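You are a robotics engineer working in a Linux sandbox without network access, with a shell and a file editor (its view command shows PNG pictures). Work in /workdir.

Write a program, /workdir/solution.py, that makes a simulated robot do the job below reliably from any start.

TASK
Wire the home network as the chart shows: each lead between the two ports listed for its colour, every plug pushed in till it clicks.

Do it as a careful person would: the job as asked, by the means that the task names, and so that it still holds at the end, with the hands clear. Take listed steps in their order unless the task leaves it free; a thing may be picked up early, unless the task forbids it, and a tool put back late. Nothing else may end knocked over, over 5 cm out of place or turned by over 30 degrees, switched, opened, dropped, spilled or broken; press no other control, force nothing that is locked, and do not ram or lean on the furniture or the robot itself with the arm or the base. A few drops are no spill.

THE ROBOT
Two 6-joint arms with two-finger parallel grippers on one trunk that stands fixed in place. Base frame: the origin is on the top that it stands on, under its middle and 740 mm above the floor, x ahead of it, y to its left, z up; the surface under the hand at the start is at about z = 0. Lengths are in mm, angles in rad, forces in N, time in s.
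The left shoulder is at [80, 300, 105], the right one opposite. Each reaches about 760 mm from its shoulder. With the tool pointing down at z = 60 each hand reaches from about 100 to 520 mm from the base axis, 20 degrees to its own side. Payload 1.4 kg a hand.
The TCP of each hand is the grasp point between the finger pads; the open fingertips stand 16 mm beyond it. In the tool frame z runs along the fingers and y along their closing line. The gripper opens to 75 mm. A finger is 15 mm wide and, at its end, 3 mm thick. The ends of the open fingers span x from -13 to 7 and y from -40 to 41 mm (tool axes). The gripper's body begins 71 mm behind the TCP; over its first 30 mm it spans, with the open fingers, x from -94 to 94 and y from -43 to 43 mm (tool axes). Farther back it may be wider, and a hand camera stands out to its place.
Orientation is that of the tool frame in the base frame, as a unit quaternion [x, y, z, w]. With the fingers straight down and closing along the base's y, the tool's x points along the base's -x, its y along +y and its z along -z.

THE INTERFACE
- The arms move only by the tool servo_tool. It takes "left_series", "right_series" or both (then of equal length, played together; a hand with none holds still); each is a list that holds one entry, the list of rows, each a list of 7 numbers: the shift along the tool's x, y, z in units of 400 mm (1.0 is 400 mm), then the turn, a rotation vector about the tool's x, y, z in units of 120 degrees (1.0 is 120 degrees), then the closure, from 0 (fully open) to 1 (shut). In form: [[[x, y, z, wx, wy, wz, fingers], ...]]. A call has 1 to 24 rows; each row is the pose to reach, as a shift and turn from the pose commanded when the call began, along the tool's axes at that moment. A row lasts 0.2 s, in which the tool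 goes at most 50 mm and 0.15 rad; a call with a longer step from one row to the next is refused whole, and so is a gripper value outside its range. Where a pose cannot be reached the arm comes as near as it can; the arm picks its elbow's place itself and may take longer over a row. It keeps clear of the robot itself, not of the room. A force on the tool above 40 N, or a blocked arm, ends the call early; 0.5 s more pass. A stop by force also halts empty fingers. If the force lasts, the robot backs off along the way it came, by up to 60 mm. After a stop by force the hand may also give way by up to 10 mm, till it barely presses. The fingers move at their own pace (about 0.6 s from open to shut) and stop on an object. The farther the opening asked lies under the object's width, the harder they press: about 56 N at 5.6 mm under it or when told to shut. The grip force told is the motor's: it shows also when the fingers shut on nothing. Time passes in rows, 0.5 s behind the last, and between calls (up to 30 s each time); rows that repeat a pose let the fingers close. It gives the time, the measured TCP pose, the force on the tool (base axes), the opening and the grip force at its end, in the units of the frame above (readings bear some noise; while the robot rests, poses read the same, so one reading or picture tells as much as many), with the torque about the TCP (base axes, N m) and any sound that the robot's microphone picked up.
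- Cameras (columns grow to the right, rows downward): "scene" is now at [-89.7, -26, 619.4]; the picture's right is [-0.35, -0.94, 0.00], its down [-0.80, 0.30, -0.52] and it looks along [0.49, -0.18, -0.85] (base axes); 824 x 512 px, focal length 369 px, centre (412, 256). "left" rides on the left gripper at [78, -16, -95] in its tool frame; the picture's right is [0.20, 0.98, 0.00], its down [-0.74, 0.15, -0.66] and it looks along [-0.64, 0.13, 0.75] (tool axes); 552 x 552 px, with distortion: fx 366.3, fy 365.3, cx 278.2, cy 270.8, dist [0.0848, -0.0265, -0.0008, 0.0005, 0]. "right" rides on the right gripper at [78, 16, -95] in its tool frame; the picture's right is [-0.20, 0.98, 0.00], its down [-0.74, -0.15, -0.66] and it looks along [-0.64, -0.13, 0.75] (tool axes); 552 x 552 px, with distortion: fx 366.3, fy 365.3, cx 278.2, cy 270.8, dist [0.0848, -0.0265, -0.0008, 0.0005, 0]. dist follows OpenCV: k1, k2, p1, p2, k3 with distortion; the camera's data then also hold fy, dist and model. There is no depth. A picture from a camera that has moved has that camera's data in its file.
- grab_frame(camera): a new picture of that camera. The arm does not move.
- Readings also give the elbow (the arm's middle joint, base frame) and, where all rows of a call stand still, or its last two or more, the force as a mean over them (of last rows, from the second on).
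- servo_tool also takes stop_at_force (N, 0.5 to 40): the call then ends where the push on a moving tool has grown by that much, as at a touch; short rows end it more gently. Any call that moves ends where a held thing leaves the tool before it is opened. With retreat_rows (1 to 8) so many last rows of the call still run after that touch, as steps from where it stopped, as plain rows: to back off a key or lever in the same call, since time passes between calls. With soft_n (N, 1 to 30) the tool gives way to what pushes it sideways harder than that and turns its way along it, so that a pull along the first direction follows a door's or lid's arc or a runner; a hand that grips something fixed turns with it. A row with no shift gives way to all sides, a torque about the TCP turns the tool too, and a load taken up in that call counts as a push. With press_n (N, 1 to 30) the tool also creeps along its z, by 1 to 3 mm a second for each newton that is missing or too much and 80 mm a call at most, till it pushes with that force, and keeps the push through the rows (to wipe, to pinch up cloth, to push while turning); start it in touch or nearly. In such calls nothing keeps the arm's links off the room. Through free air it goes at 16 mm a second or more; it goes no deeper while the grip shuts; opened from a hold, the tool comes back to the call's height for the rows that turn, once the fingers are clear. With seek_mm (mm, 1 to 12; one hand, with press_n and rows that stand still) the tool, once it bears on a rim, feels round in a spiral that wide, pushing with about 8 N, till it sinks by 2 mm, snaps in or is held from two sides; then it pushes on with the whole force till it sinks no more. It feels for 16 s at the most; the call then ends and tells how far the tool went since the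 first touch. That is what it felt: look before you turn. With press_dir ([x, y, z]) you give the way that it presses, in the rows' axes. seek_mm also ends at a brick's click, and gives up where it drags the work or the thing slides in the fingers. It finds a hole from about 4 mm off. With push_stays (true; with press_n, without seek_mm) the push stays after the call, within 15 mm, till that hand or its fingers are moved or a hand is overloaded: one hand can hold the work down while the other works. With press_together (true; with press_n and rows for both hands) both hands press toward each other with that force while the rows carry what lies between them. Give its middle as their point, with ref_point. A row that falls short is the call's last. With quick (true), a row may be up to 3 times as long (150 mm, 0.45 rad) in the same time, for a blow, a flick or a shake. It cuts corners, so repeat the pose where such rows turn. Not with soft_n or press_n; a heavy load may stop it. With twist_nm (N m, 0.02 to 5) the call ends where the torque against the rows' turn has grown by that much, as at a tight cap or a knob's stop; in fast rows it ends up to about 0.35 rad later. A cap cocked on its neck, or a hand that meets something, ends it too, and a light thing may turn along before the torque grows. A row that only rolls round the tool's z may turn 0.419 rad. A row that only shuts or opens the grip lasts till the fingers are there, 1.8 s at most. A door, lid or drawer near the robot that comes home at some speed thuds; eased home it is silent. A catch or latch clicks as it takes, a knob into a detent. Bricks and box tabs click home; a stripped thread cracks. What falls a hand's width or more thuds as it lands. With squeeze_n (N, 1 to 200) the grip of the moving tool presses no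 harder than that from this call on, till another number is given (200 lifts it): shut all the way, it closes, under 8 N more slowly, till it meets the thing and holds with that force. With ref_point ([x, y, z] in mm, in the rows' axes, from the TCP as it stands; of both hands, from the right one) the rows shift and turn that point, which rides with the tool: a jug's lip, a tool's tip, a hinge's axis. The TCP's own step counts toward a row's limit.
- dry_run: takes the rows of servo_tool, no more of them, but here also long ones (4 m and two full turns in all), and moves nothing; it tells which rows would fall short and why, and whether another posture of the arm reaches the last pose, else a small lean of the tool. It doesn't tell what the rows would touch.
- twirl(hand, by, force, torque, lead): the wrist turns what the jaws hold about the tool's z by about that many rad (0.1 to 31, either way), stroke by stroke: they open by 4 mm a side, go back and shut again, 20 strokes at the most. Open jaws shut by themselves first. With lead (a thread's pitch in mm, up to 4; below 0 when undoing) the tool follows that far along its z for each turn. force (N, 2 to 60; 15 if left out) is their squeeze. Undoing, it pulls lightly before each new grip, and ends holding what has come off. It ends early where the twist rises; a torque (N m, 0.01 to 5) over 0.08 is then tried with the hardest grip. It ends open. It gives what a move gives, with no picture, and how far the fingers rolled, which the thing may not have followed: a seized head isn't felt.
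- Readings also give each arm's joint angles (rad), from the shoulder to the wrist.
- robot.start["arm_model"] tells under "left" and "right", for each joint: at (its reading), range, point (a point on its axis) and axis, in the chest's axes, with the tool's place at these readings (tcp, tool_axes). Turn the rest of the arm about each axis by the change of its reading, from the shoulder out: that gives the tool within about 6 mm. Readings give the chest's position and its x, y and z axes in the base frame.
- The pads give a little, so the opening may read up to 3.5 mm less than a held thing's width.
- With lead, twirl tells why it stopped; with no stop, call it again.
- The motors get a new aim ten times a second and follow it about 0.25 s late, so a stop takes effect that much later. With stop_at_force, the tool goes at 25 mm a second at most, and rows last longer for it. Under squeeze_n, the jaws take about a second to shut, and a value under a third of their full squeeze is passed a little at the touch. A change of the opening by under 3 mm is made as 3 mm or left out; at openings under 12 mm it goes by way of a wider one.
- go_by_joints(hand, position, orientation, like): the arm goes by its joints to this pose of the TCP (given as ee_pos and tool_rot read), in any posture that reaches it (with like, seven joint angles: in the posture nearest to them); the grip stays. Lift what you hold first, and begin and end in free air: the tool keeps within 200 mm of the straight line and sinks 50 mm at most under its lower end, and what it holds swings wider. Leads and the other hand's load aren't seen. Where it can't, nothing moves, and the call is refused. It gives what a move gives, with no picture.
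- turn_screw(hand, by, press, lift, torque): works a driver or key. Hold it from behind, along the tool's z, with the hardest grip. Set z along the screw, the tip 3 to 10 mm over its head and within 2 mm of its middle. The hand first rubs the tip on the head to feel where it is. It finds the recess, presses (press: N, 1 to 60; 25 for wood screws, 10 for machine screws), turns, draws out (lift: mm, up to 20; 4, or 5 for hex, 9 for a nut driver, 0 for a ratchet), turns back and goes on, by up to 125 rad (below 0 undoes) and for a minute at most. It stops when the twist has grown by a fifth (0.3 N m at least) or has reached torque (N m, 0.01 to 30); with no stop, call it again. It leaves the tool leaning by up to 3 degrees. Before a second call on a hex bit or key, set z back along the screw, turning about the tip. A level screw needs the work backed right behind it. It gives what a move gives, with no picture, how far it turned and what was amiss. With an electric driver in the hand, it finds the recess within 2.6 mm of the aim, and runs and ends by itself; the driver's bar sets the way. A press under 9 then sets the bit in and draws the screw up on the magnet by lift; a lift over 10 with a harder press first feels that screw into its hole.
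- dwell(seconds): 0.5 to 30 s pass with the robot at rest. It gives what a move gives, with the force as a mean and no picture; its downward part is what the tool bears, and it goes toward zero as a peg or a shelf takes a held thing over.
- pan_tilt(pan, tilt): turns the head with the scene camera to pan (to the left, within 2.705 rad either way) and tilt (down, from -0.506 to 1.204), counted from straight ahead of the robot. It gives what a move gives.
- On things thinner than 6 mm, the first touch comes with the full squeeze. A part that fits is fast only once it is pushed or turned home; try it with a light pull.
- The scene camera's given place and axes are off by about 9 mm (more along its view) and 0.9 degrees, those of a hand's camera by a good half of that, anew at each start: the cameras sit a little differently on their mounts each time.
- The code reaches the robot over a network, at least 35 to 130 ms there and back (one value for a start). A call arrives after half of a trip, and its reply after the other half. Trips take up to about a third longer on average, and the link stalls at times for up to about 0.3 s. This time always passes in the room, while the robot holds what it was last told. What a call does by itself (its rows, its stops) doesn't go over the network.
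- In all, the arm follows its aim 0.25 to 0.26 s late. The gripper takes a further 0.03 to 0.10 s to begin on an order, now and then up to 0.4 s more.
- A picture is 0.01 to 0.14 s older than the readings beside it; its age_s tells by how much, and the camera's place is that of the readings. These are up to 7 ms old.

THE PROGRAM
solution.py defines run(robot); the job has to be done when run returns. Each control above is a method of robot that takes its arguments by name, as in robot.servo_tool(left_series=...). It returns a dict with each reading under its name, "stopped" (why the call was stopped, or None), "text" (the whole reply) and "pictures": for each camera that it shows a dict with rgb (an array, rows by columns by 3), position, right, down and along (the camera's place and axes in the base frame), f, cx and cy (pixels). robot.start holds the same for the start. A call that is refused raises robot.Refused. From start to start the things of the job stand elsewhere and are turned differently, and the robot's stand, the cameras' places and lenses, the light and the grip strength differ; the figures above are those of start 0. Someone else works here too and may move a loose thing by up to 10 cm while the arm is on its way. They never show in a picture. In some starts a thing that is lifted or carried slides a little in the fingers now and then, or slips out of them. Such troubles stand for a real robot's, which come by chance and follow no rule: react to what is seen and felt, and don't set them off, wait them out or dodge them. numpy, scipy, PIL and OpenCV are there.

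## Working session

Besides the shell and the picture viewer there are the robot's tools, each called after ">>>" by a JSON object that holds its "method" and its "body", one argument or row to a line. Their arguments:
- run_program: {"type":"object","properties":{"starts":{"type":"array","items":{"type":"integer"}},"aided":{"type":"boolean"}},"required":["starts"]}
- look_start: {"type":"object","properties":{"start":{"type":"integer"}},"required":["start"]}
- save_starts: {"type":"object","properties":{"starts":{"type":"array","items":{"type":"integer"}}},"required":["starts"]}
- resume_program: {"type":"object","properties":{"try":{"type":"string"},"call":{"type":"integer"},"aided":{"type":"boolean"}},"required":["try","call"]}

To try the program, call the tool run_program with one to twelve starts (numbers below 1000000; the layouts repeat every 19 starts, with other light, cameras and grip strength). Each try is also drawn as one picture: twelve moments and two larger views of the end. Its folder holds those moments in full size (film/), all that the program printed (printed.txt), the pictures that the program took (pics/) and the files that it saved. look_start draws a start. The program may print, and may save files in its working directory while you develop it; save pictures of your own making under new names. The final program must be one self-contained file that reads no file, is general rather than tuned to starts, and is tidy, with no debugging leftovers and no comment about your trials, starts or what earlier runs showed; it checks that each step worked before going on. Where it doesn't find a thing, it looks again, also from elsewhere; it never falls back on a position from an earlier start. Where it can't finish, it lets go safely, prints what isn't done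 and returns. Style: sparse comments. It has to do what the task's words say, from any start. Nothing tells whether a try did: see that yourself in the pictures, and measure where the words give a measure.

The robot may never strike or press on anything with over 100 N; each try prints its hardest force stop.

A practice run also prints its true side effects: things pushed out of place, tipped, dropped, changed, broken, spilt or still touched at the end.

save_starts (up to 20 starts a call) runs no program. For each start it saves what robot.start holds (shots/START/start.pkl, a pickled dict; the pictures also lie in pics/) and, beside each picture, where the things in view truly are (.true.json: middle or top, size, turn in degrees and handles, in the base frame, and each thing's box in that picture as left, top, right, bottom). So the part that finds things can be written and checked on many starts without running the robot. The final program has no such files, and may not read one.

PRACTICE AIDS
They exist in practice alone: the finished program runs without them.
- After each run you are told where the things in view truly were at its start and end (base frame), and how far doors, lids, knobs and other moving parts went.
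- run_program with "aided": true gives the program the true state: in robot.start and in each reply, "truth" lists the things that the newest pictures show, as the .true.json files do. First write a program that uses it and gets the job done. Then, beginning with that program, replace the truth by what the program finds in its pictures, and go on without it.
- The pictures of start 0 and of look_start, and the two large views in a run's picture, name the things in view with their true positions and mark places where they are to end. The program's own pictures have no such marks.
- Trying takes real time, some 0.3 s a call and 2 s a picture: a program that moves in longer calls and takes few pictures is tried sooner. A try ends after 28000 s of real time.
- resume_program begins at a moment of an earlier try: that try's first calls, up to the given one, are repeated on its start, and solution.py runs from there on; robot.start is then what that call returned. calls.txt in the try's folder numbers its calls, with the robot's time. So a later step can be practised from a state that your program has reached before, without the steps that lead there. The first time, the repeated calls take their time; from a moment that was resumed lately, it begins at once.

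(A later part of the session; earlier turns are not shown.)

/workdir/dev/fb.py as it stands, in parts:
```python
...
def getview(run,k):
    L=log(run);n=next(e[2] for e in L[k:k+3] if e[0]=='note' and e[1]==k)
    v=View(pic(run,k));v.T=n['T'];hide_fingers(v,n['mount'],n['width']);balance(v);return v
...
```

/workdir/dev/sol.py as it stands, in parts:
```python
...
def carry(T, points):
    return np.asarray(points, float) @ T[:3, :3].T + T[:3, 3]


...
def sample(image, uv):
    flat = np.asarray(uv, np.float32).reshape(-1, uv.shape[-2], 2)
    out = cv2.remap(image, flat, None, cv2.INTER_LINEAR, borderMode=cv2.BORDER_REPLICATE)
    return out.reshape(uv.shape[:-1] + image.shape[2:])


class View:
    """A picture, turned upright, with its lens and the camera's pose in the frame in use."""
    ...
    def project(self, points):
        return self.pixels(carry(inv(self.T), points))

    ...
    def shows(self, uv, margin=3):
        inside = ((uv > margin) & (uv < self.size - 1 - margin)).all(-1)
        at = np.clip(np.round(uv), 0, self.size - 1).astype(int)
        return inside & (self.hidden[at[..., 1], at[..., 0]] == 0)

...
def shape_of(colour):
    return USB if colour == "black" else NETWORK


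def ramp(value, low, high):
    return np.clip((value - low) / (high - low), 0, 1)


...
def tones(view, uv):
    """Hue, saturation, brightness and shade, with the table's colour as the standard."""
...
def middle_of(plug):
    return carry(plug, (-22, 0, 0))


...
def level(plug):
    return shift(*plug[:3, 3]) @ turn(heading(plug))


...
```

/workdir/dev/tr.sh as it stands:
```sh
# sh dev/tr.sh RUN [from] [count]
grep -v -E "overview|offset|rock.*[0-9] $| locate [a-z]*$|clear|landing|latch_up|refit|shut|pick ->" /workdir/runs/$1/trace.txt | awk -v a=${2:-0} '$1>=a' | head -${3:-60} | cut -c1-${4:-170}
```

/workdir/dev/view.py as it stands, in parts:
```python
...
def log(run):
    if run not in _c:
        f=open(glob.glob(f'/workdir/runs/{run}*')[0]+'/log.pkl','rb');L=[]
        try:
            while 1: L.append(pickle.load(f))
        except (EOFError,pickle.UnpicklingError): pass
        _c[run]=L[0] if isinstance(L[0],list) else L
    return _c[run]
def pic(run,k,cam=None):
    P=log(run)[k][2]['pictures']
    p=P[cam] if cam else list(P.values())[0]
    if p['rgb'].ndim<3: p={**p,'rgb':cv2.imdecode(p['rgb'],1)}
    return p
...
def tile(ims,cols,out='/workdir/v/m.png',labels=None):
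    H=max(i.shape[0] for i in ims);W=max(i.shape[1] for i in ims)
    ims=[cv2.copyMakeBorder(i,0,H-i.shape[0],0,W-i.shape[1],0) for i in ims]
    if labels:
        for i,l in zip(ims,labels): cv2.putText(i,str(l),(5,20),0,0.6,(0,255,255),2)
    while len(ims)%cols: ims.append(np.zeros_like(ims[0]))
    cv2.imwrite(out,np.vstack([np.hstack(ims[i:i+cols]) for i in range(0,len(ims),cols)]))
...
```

View /workdir/v/m.png

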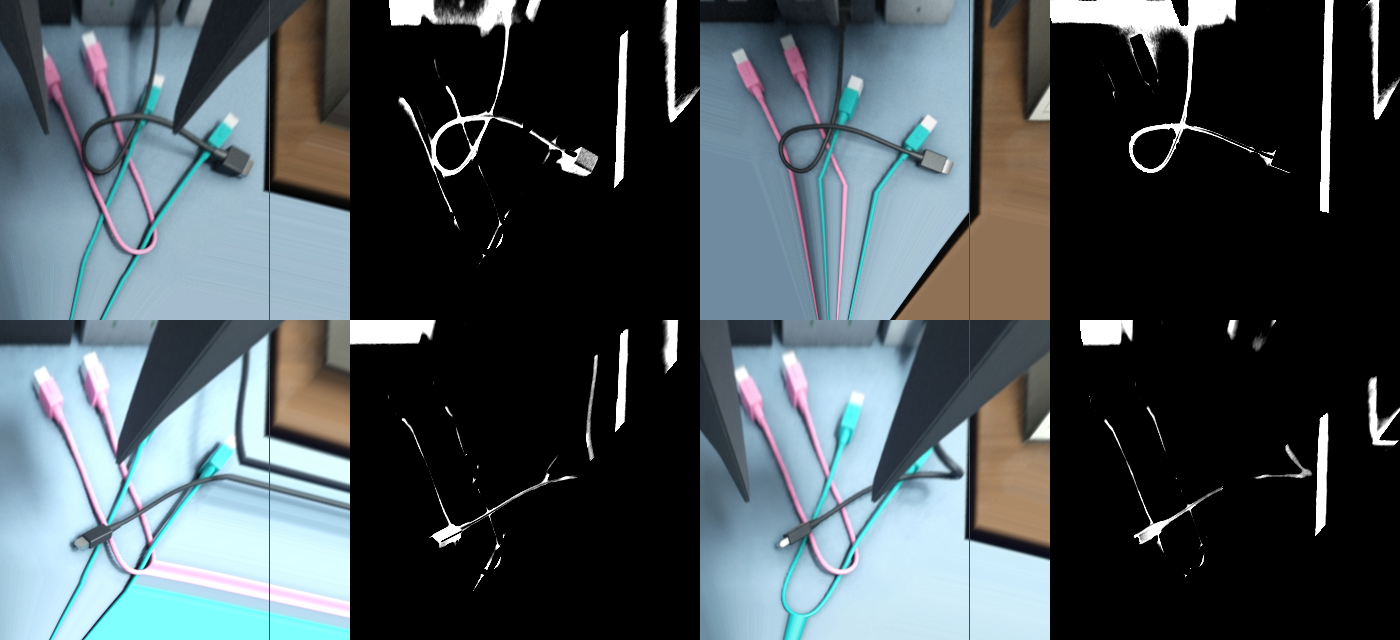

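```bash
cd /workdir/dev; cat > t1.py <<'E'
from fb import *
ims=[]
def black2(tone):
    hue, saturation, value, shade = tone
    return np.maximum(ramp(shade, 0.6, 0.46) * ramp(saturation * value, 32, 22) * ramp(value, 125, 100),ramp(saturation,0.17,0.12)*ramp(shade,0.85,0.75)*ramp(value,165,150))
for run,k,p in [('033_start27',1794,(-140,-487)),('033_start27',1840,(-140,-487)),('033_start8',783,(-200,-343)),('033_start8',980,(-200,-343))]:
    v=getview(run,k)
    x, y = np.meshgrid(np.arange(-300,20, 1.), np.arange(-600,-250, 1.), indexing="ij")
    uv=v.project(np.dstack([x,y,0*x+4.5]))
    t=tones(v,uv)
    print([np.round(np.median(a[p[0]+297:p[0]+303,p[1]+597:p[1]+603]),2) for a in t])
    m=black2(t)*v.shows(uv)
    im=np.clip(sample(v.rgb,uv),0,255)[::-1,::-1,::-1].astype(np.uint8)
    ims+=[im,np.dstack([m[::-1,::-1]*255]*3).astype(np.uint8)]
tile(ims,4)
E
python3 t1.py
```

```text
[np.float32(206.49), np.float32(0.16), np.float32(99.55), np.float32(0.51)]
[np.float32(196.26), np.float32(0.09), np.float32(172.95), np.float32(0.88)]
[np.float32(210.65), np.float32(0.25), np.float32(80.36), np.float32(0.41)]
[np.float32(207.9), np.float32(0.23), np.float32(90.6), np.float32(0.48)]
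```

View /workdir/v/m.png

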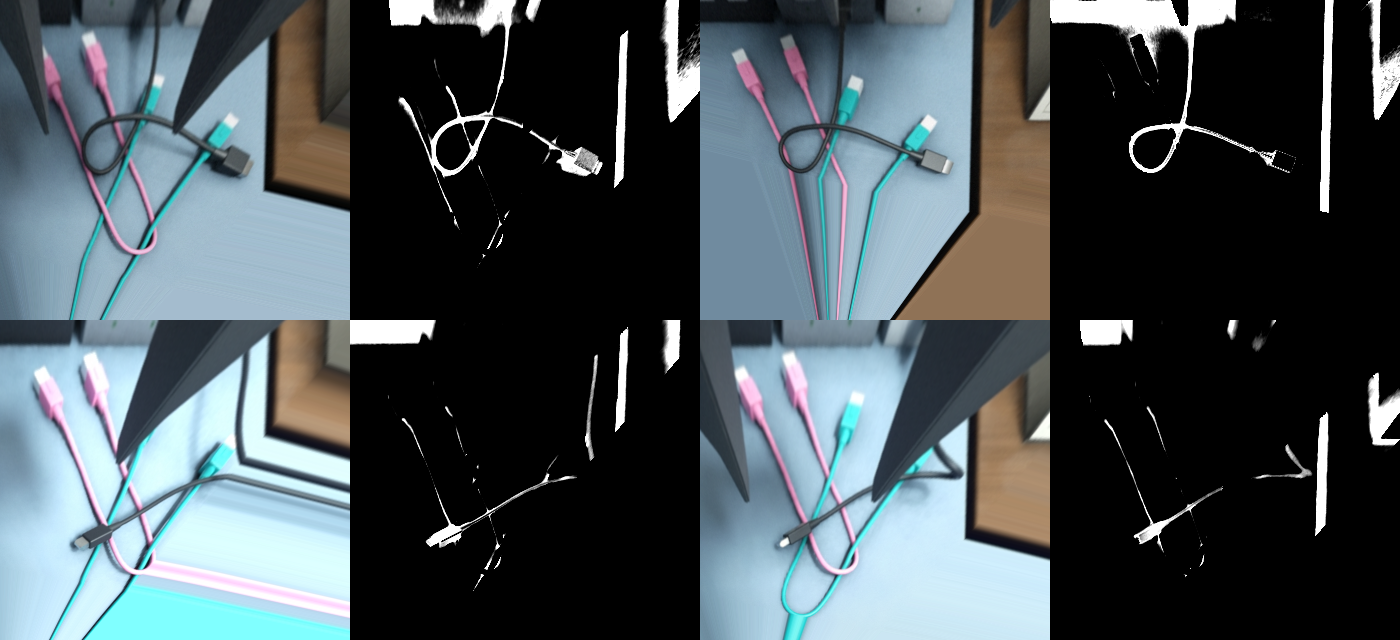

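```bash
cd /workdir; python3 - <<'E'
import glob,re
for f in sorted(glob.glob('runs/029*/trace.txt')+glob.glob('runs/03[23]*/trace.txt')):
    L=open(f).read().split('\n');out=[]
    for i,l in enumerate(L):
        if re.search(r' plug_in [LR] ',l):
            r=[x for x in L[max(i-5,0):i+3] if 'refit' in x]
            out.append(('U' if 'USB' in l else '')+'/'.join(x.split('->')[1].split()[0] for x in r))
    print(f[5:16],' '.join(out))
E
cd dev; cat > t1.py <<'E'
from hov import *
for run in ['029_start0','029_start5','033_start8','033_start27','033_start41','033_start22']:
    L=log(run);out=[]
    T=open(glob.glob(f'/workdir/runs/{run}*')[0]+'/trace.txt').read().split('\n')
    for i,l in enumerate(T):
        w=l.split()
        if len(w)>3 and w[2]=='fingers':
            k=int(w[0]);P=[e for e in L[k-12:k+1] if e[0]=='plug'][-1][2]
            n=next((e for e in L[k+1:k+6] if e[0]=='note' and e[1]!='scene'),None)
            if n is None or 'MISHAP' in T[i+1]: continue
            tip=carry(n[2]['tool'],(5,0,16));sh=next(x for x in T[i:] if 'shut' in x).split()[-1]
            out.append('%.1f(%s)'%(tip[2]-(P['P'][2,3]-shape_of(P['colour']).rest),sh))
    print(run,' '.join(out))
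E
python3 t1.py
```

```text
029_start0/ 0.77/0.68 0.94/0.97 0.90/0.79 0.83/0.83 0.81/0.91 U0.71/0.71 U0.62/0.56 0.80/0.67 0.79/0.86 0.93/0.72 0.86/0.86 0.93/1.00 0.96/1.00 0.67/0.96 0.85/0.96 0.92/0.85 0.86/0.71 0.90/0.87
029_start5/ 0.82/0.91 0.88/0.91 0.88/0.94 0.79/0.91 0.69/0.84 U0.91/0.75 U0.84/0.91 0.75/0.66 0.85/0.97 0.67 0.94/0.97 0.97/0.97 0.81/0.94 0.81/0.97 0.71/0.68 0.97/0.88 0.85/0.85
032_start13 0.72/0.90 0.97/1.00
032_start14 0.93/0.93 0.90/0.91
032_start22 
032_start27 0.70/0.81 0.97/0.84 U0.35/0.61
032_start3/ 
032_start32 0.97/0.77 0.93/0.74
032_start8/ 0.94/0.97 0.84/0.88 U0.44/0.53 U0.62/0.66
033_start13 0.86/0.93 0.86/0.86
033_start22 0.90/0.93 1.00/0.93
033_start27 0.97/0.97 0.97/0.94 U0.32/0.25 U0.13/0.71 0.75/0.88
033_start3/ 
033_start41 
033_start8/ 0.97/0.94 0.94/0.94 U0.19/0.61 0.88/0.84 0.83/0.89
029_start0 
029_start5 
033_start8 4.5(11.2) 16.1(11.2) 0.7(13.0) -0.5(13.3) 2.0(14.9) 0.2(13.0) 0.2(13.0) -0.0(13.0) 0.1(13.0) 1.8(13.0)
033_start27 2.3(11.0) 17.3(11.0) 10.6(0.0) -0.3(13.1) 12.4(0.0) 1.1(13.1) 10.3(0.0) 6.7(0.0) 9.9(0.0) 3.1(14.7) 3.4(15.2) 9.3(14.7) 2.4(14.7) 6.1(12.9) 4.4(12.7) -0.5(13.1) -0.9(12.9) 10.0(12.9)
033_start41 2.9(12.9) 19.0(0.0) 1.4(13.2) 1.7(13.2) 9.6(11.1) 9.6(11.1) -0.2(11.1) 12.0(11.1) -4.4(11.1) -5.7(13.2) -2.9(13.2) 4.7(12.9) 1.0(13.2) 0.4(13.2) -1.2(13.2) -1.0(12.9) -1.0(13.2) -0.4(12.9) -2.0(13.2) -0.4(13.2) 0.5(13.2) 11.0(0.0)
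033_start22 2.4(13.5) 0.8(13.2) 10.6(11.2) 18.5(11.2) 1.8(13.2) 3.6(13.2)
```

```bash
cd /workdir; sh dev/tr.sh 033_start41 200 150 130 | grep -v -E "inspect|shortfall|plug_end|fingers" | head -70; cd dev; python3 - <<'E'
from view import *
L=log('033_start41');print([k for k in range(len(L)) if L[k][0]=='grab_frame' and L[k][1]['camera']=='scene'])
E
```

```text
 210   33   locate -> (<-20.6 115.8 10.4 | 12 -6 -0>,<-23.0 75.3 5.3 | -17 -2 0>) 
 211   39   pick R orange <-23.0 75.3 5.3 | -17 -2 0> (0.52,0.38)
 225   54   turn_over R (0.52,0.38) orange <-23.0 75.3 5.3 | -17 -2 0> <-20.6 115.8 10.4 | 12 -6 -0> 2
 228   61    pick L orange <-23.0 75.3 5.3 | -17 -2 0> (0.14,0.00)
 246   79    pick MISHAP the grip missed
 246   79   turn_over MISHAP the grip missed
 321   79   locate -> (<-23.8 119.4 9.6 | 20 -6 -0>,<-18.1 79.1 6.0 | -4 -2 -0>) 
 322   97   pick R orange <-18.1 79.1 6.0 | -4 -2 -0> (0.52,0.38)
 336  109   turn_over R (0.52,0.38) orange <-18.1 79.1 6.0 | -4 -2 -0> <-23.8 119.4 9.6 | 20 -6 -0> 2
 339  116    pick L orange <-18.1 79.1 6.0 | -4 -2 -0> (0.14,0.00)
 352  125    roll L (<-50.0 39.1 75.0 | 15 0 0>,<-59.7 75.2 100.0 | 15 -0 -84>,<-69.4 111.4 51.3 | 15 -0 -84>)
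 392  142   locate -> (<-41.2 128.3 8.2 | 12 -3 -0>,<-38.1 113.3 6.0 | 20 -2 0>) 
 393  147   pick R orange <-38.1 113.3 6.0 | 20 -2 0> (0.52,0.00)
 398  147   move_plug orange <-38.1 113.3 6.0 | 20 -2 0> <-41.2 128.3 8.2 | 12 -3 -0> <-38.1 88.3 6.0 | 0 0 0>
 401  147    pick L orange <-38.1 113.3 6.0 | 20 -2 0> (0.52,0.00) ANY
 409  174    lay L <-40.0 88.0 6.0 | 0 0 0>
 444  179   locate -> (<-52.6 136.0 7.2 | 17 -4 0>,<-40.3 87.3 3.8 | 2 0 2>) 
 445  185   pick R orange <-40.3 87.3 3.8 | 2 0 2> (0.52,0.00)
 466  200   turn_over R (0.52,0.00) orange <-40.3 87.3 3.8 | 2 0 2> <-52.6 136.0 7.2 | 17 -4 0> 1
 468  203    latch_side R orange <-40.3 87.3 3.8 | 2 0 2> (0.52,0.00)
 478  203    latch_side -> 0.04 
 479  211    pick L orange <-40.3 87.3 3.8 | 2 0 2> (0.14,0.00)
 498  220    roll L (<-50.0 87.3 75.0 | 30 0 0>,<-71.0 123.7 100.0 | 30 0 -78>,<-92.0 160.1 46.9 | 30 0 -78>)
 539  238   locate -> (<-98.4 185.9 16.9 | 35 -8 3>,<-65.5 134.4 5.4 | 28 -2 -0>) 
 540  243   pick R orange <-65.5 134.4 5.4 | 28 -2 -0> (0.52,0.00)
 545  243   move_plug orange <-65.5 134.4 5.4 | 28 -2 -0> <-98.4 185.9 16.9 | 35 -8 3> <-65.5 109.4 6.0 | 0 0 0>
 548  243    pick L orange <-65.5 134.4 5.4 | 28 -2 -0> (0.52,0.00) ANY
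 556  268    lay L <-68.0 112.0 6.0 | 0 0 0>
 597  274   locate -> (<-101.2 199.7 3.4 | 42 -1 -7>,<-65.6 115.4 1.4 | 10 2 -7>) 
 598  279   pick R orange <-65.6 115.4 1.4 | 10 2 -7> (0.52,0.00)
 619  294   turn_over R (0.52,0.00) orange <-65.6 115.4 1.4 | 10 2 -7> <-101.2 199.7 3.4 | 42 -1 -7> 1
 621  298    latch_side R orange <-65.6 115.4 1.4 | 10 2 -7> (0.52,0.00)
 631  298    latch_side -> 0.27 
 632  305    pick L orange <-65.6 115.4 1.4 | 10 2 -7> (0.14,0.00)
 651  315    roll L (<-70.0 115.4 75.0 | 30 0 0>,<-92.5 154.4 100.0 | 30 0 -84>,<-115.0 193.4 42.1 | 30 0 -84>)
 691  332   locate -> (<-144.4 224.1 13.1 | 45 -7 -0>,<-119.1 198.6 12.2 | 46 -6 -1>) 
 692  337   pick R orange <-119.1 198.6 12.2 | 46 -6 -1> (0.52,0.00)
 707  352   turn_over R (0.52,0.00) orange <-119.1 198.6 12.2 | 46 -6 -1> <-144.4 224.1 13.1 | 45 -7 -0> 1
 709  356    latch_side R orange <-119.1 198.6 12.2 | 46 -6 -1> (0.52,0.00)
 713  356    latch_side -> 0.09 
 714  364    pick L orange <-119.1 198.6 12.2 | 46 -6 -1> (0.14,0.00)
 727  376    roll L (<-70.0 198.6 75.0 | 45 0 0>,<-95.0 223.6 100.0 | 45 -0 -66>,<-120.1 248.7 30.0 | 45 -0 -66>)
 764  392   locate -> (<-149.3 247.0 8.4 | 59 -3 -4>,<-131.8 239.8 9.8 | 66 -4 -5>) 
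 764  392   move_plug orange <-131.8 239.8 9.8 | 66 -4 -5> <-149.3 247.0 8.4 | 59 -3 -4> <-131.8 214.8 6.0 | 0 0 0>
 767  392    pick L orange <-131.8 239.8 9.8 | 66 -4 -5> (0.52,0.00) ANY
 783  419    lay L <-188.0 152.0 6.0 | 0 0 0>
 814  424   locate -> (<-168.9 217.3 7.9 | 1 -2 -17>,<-183.3 149.0 6.4 | -8 -1 1>) 
 815  429   pick R orange <-183.3 149.0 6.4 | -8 -1 1> (0.52,0.38)
 820  429   move_plug orange <-183.3 149.0 6.4 | -8 -1 1> <-168.9 217.3 7.9 | 1 -2 -17> <-183.3 124.0 6.0 | 0 0 0>
 823  429    pick L orange <-183.3 149.0 6.4 | -8 -1 1> (0.52,0.00) ANY
 837  453    lay L <-184.0 120.0 6.0 | 0 0 0>
 869  458   locate -> (<-165.8 219.4 6.4 | 5 -2 -15>,<-185.0 111.8 6.2 | -16 -1 1>) 
 870  463   pick R orange <-185.0 111.8 6.2 | -16 -1 1> (0.52,0.00)
 883  475   turn_over R (0.52,0.00) orange <-185.0 111.8 6.2 | -16 -1 1> <-165.8 219.4 6.4 | 5 -2 -15> 2
 886  483    pick L orange <-185.0 111.8 6.2 | -16 -1 1> (0.14,0.00)
 899  494    roll L (<-130.0 31.8 75.0 | -15 0 0>,<-118.4 75.3 100.0 | -15 0 -72>,<-106.7 118.8 37.0 | -15 0 -72>)
 902  505     regain L
 904  509     regain L
 907  516     play -> False STOP stopped in row 4 (left hand): the arm was blocked (forearm on something outside); the commanded p
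 907  516     regain L
 908  519    roll MISHAP the arm was stopped
 908  519   turn_over MISHAP the arm was stopped
 970  519   locate -> (<-179.8 237.4 11.6 | 50 -0 -12>,<-99.9 102.2 5.7 | 7 -2 0>) 
 970  519   move_plug orange <-99.9 102.2 5.7 | 7 -2 0> <-179.8 237.4 11.6 | 50 -0 -12> <-99.9 77.2 6.0 | 0 0 0>
 973  519    pick L orange <-99.9 102.2 5.7 | 7 -2 0> (0.14,0.00) ANY
 987  552    lay L <-100.0 80.0 6.0 | 0 0 0>
1024  557   locate -> (<-178.3 242.5 7.3 | 58 -1 -13>,<-97.9 82.6 5.6 | 2 -1 -0>) 
1025  562   pick R orange <-97.9 82.6 5.6 | 2 -1 -0> (0.52,0.00)
1039  577   turn_over R (0.52,0.00) orange <-97.9 82.6 5.6 | 2 -1 -0> <-178.3 242.5 7.3 | 58 -1 -13> 2
1042  585    pick L orange <-97.9 82.6 5.6 | 2 -1 -0> (0.14,0.00)
[2, 400, 547, 766, 822, 972, 1096, 1220, 1349]
```

```bash
cd /workdir/dev; cat > sc.py <<'E'
# python3 sc.py RUN cols k... : the table from the scene camera, enlarged (default: all scene pictures)
from view import *
run=sys.argv[1];L=log(run);cols=int(sys.argv[2]);ks=list(map(int,sys.argv[3:])) or [k for k in range(len(L)) if L[k][0]=='grab_frame' and L[k][1]['camera']=='scene']
from sol import *
head=next(e[2]['T'] for e in L if e[0]=='note' and e[1]=='scene')
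Y=list(map(float,os.environ.get('Y','400 -540').split()));s=1380/cols/(Y[0]-Y[1])
x,y=np.meshgrid(np.arange(50,-330,-1/s),np.arange(Y[0],Y[1],-1/s),indexing='ij');ims=[]
for k in ks:
    v=View(pic(run,k));v.T=head;uv=v.project(np.dstack([x,y,0*x+4])).astype(np.float32)
    ims.append(np.clip(cv2.remap(v.rgb,uv,None,cv2.INTER_CUBIC),0,255)[...,::-1].astype(np.uint8))
tile(ims,cols,labels=ks)
E
Y="330 -50" python3 sc.py 033_start41 4 2 400 547 766 822 972 1096 1220
```

```text
Traceback (most recent call last):
  File "/workdir/dev/sc.py", line 9, in <module>
    v=View(pic(run,k));v.T=head;uv=v.project(np.dstack([x,y,0*x+4])).astype(np.float32)
           ~~~^^^^^^^
  File "/workdir/dev/view.py", line 13, in pic
    P=log(run)[k][2]['pictures']
      ~~~^^^^^
  File "/workdir/dev/view.py", line 6, in log
    f=open(glob.glob(f'/workdir/runs/{run}*')[0]+'/log.pkl','rb');L=[]
           ~~~~~~~~~~~~~~~~~~~~~~~~~~~~~~~~~~^^^
IndexError: list index out of range
```

View /workdir/v/m.png

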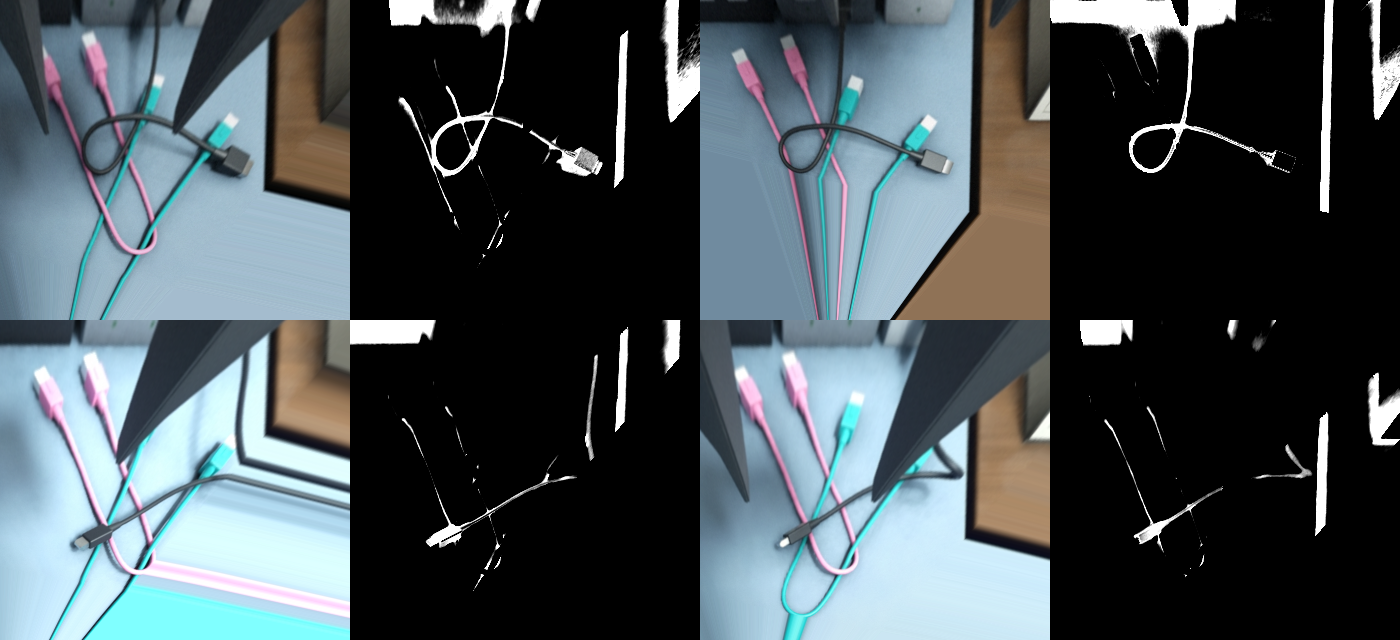

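```bash
cd /workdir/dev; sed -i '/^from sol import \*/d; s/^from view import \*/from view import *\nfrom sol import View/' sc.py; Y="330 -50" python3 sc.py 033_start41 4 2 400 547 766 822 972 1096 1220
```

```text
(no output)
```

View /workdir/v/m.png

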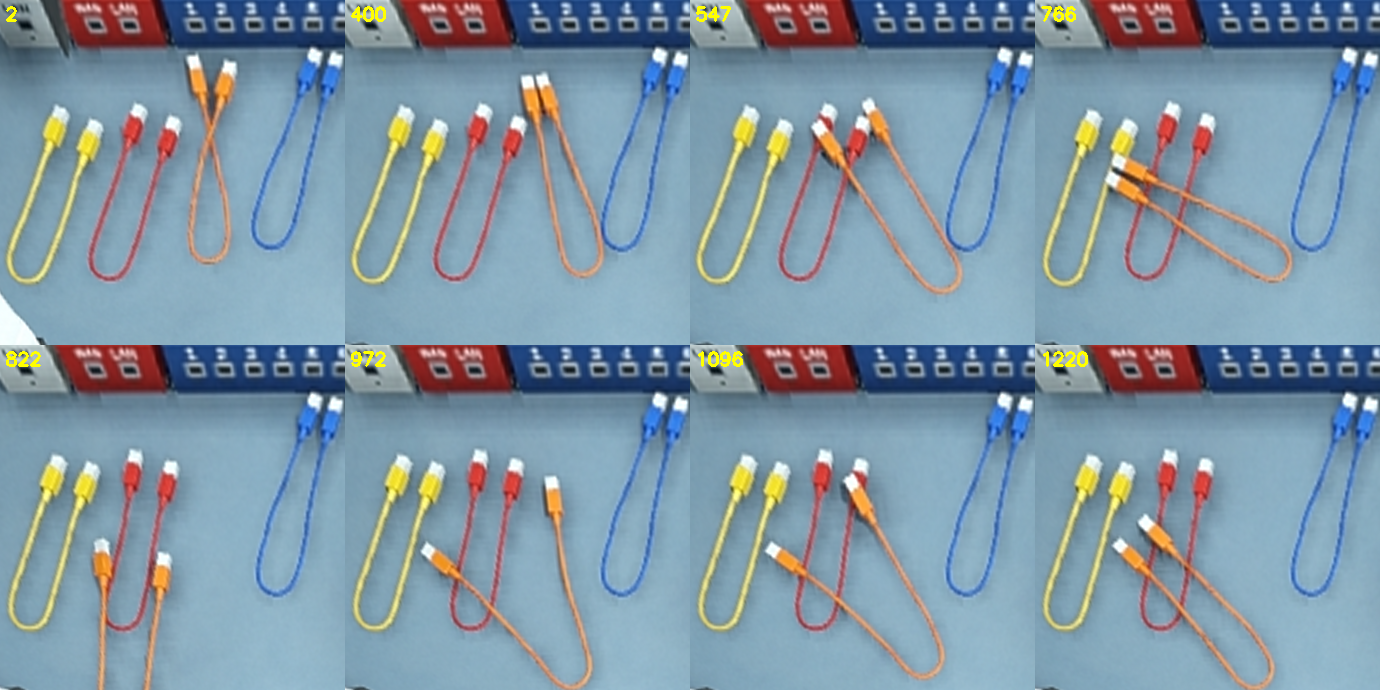

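```bash
cd /workdir/dev; cat > t1.py <<'E'
from fb import *
ims=[];lab=[]
for run,c in [('033_start41','orange'),('033_start8','orange'),('033_start13','red'),('033_start22','orange')]:
    L=log(run)
    for k,e in enumerate(L[:1100 if '41' in run else 420]):
        if e[0]=='grab_frame' and e[1]['camera']!='scene':
            try: v=getview(run,k)
            except StopIteration: continue
            P=[x[2]['P'] for x in L[k:k+60] if x[0]=='plug' and x[1]==k and x[2]['colour']==c]
            done=[]
            for p in P:
                eye=(inv(level(p))@v.T)[:3,3]-(-22,0,0);d=np.linalg.norm(eye)
                if abs(eye[1])/d>0.35 and d<230 and all(np.linalg.norm(p[:3,3]-q[:3,3])>12 for q in done):
                    done.append(p);u=v.project(middle_of(p)[None])[0].astype(int)
                    if (u>45).all() and (u<505).all():
                        ims.append(cv2.resize(img(run,k)[u[1]-40:u[1]+40,u[0]-40:u[0]+40],(220,220),interpolation=cv2.INTER_CUBIC));lab.append('%s:%d %.1f'%(run[9:],k,eye[1]/d))
print(len(ims));tile(ims[:24],6,labels=lab)
E
python3 t1.py
```

```text
14
```

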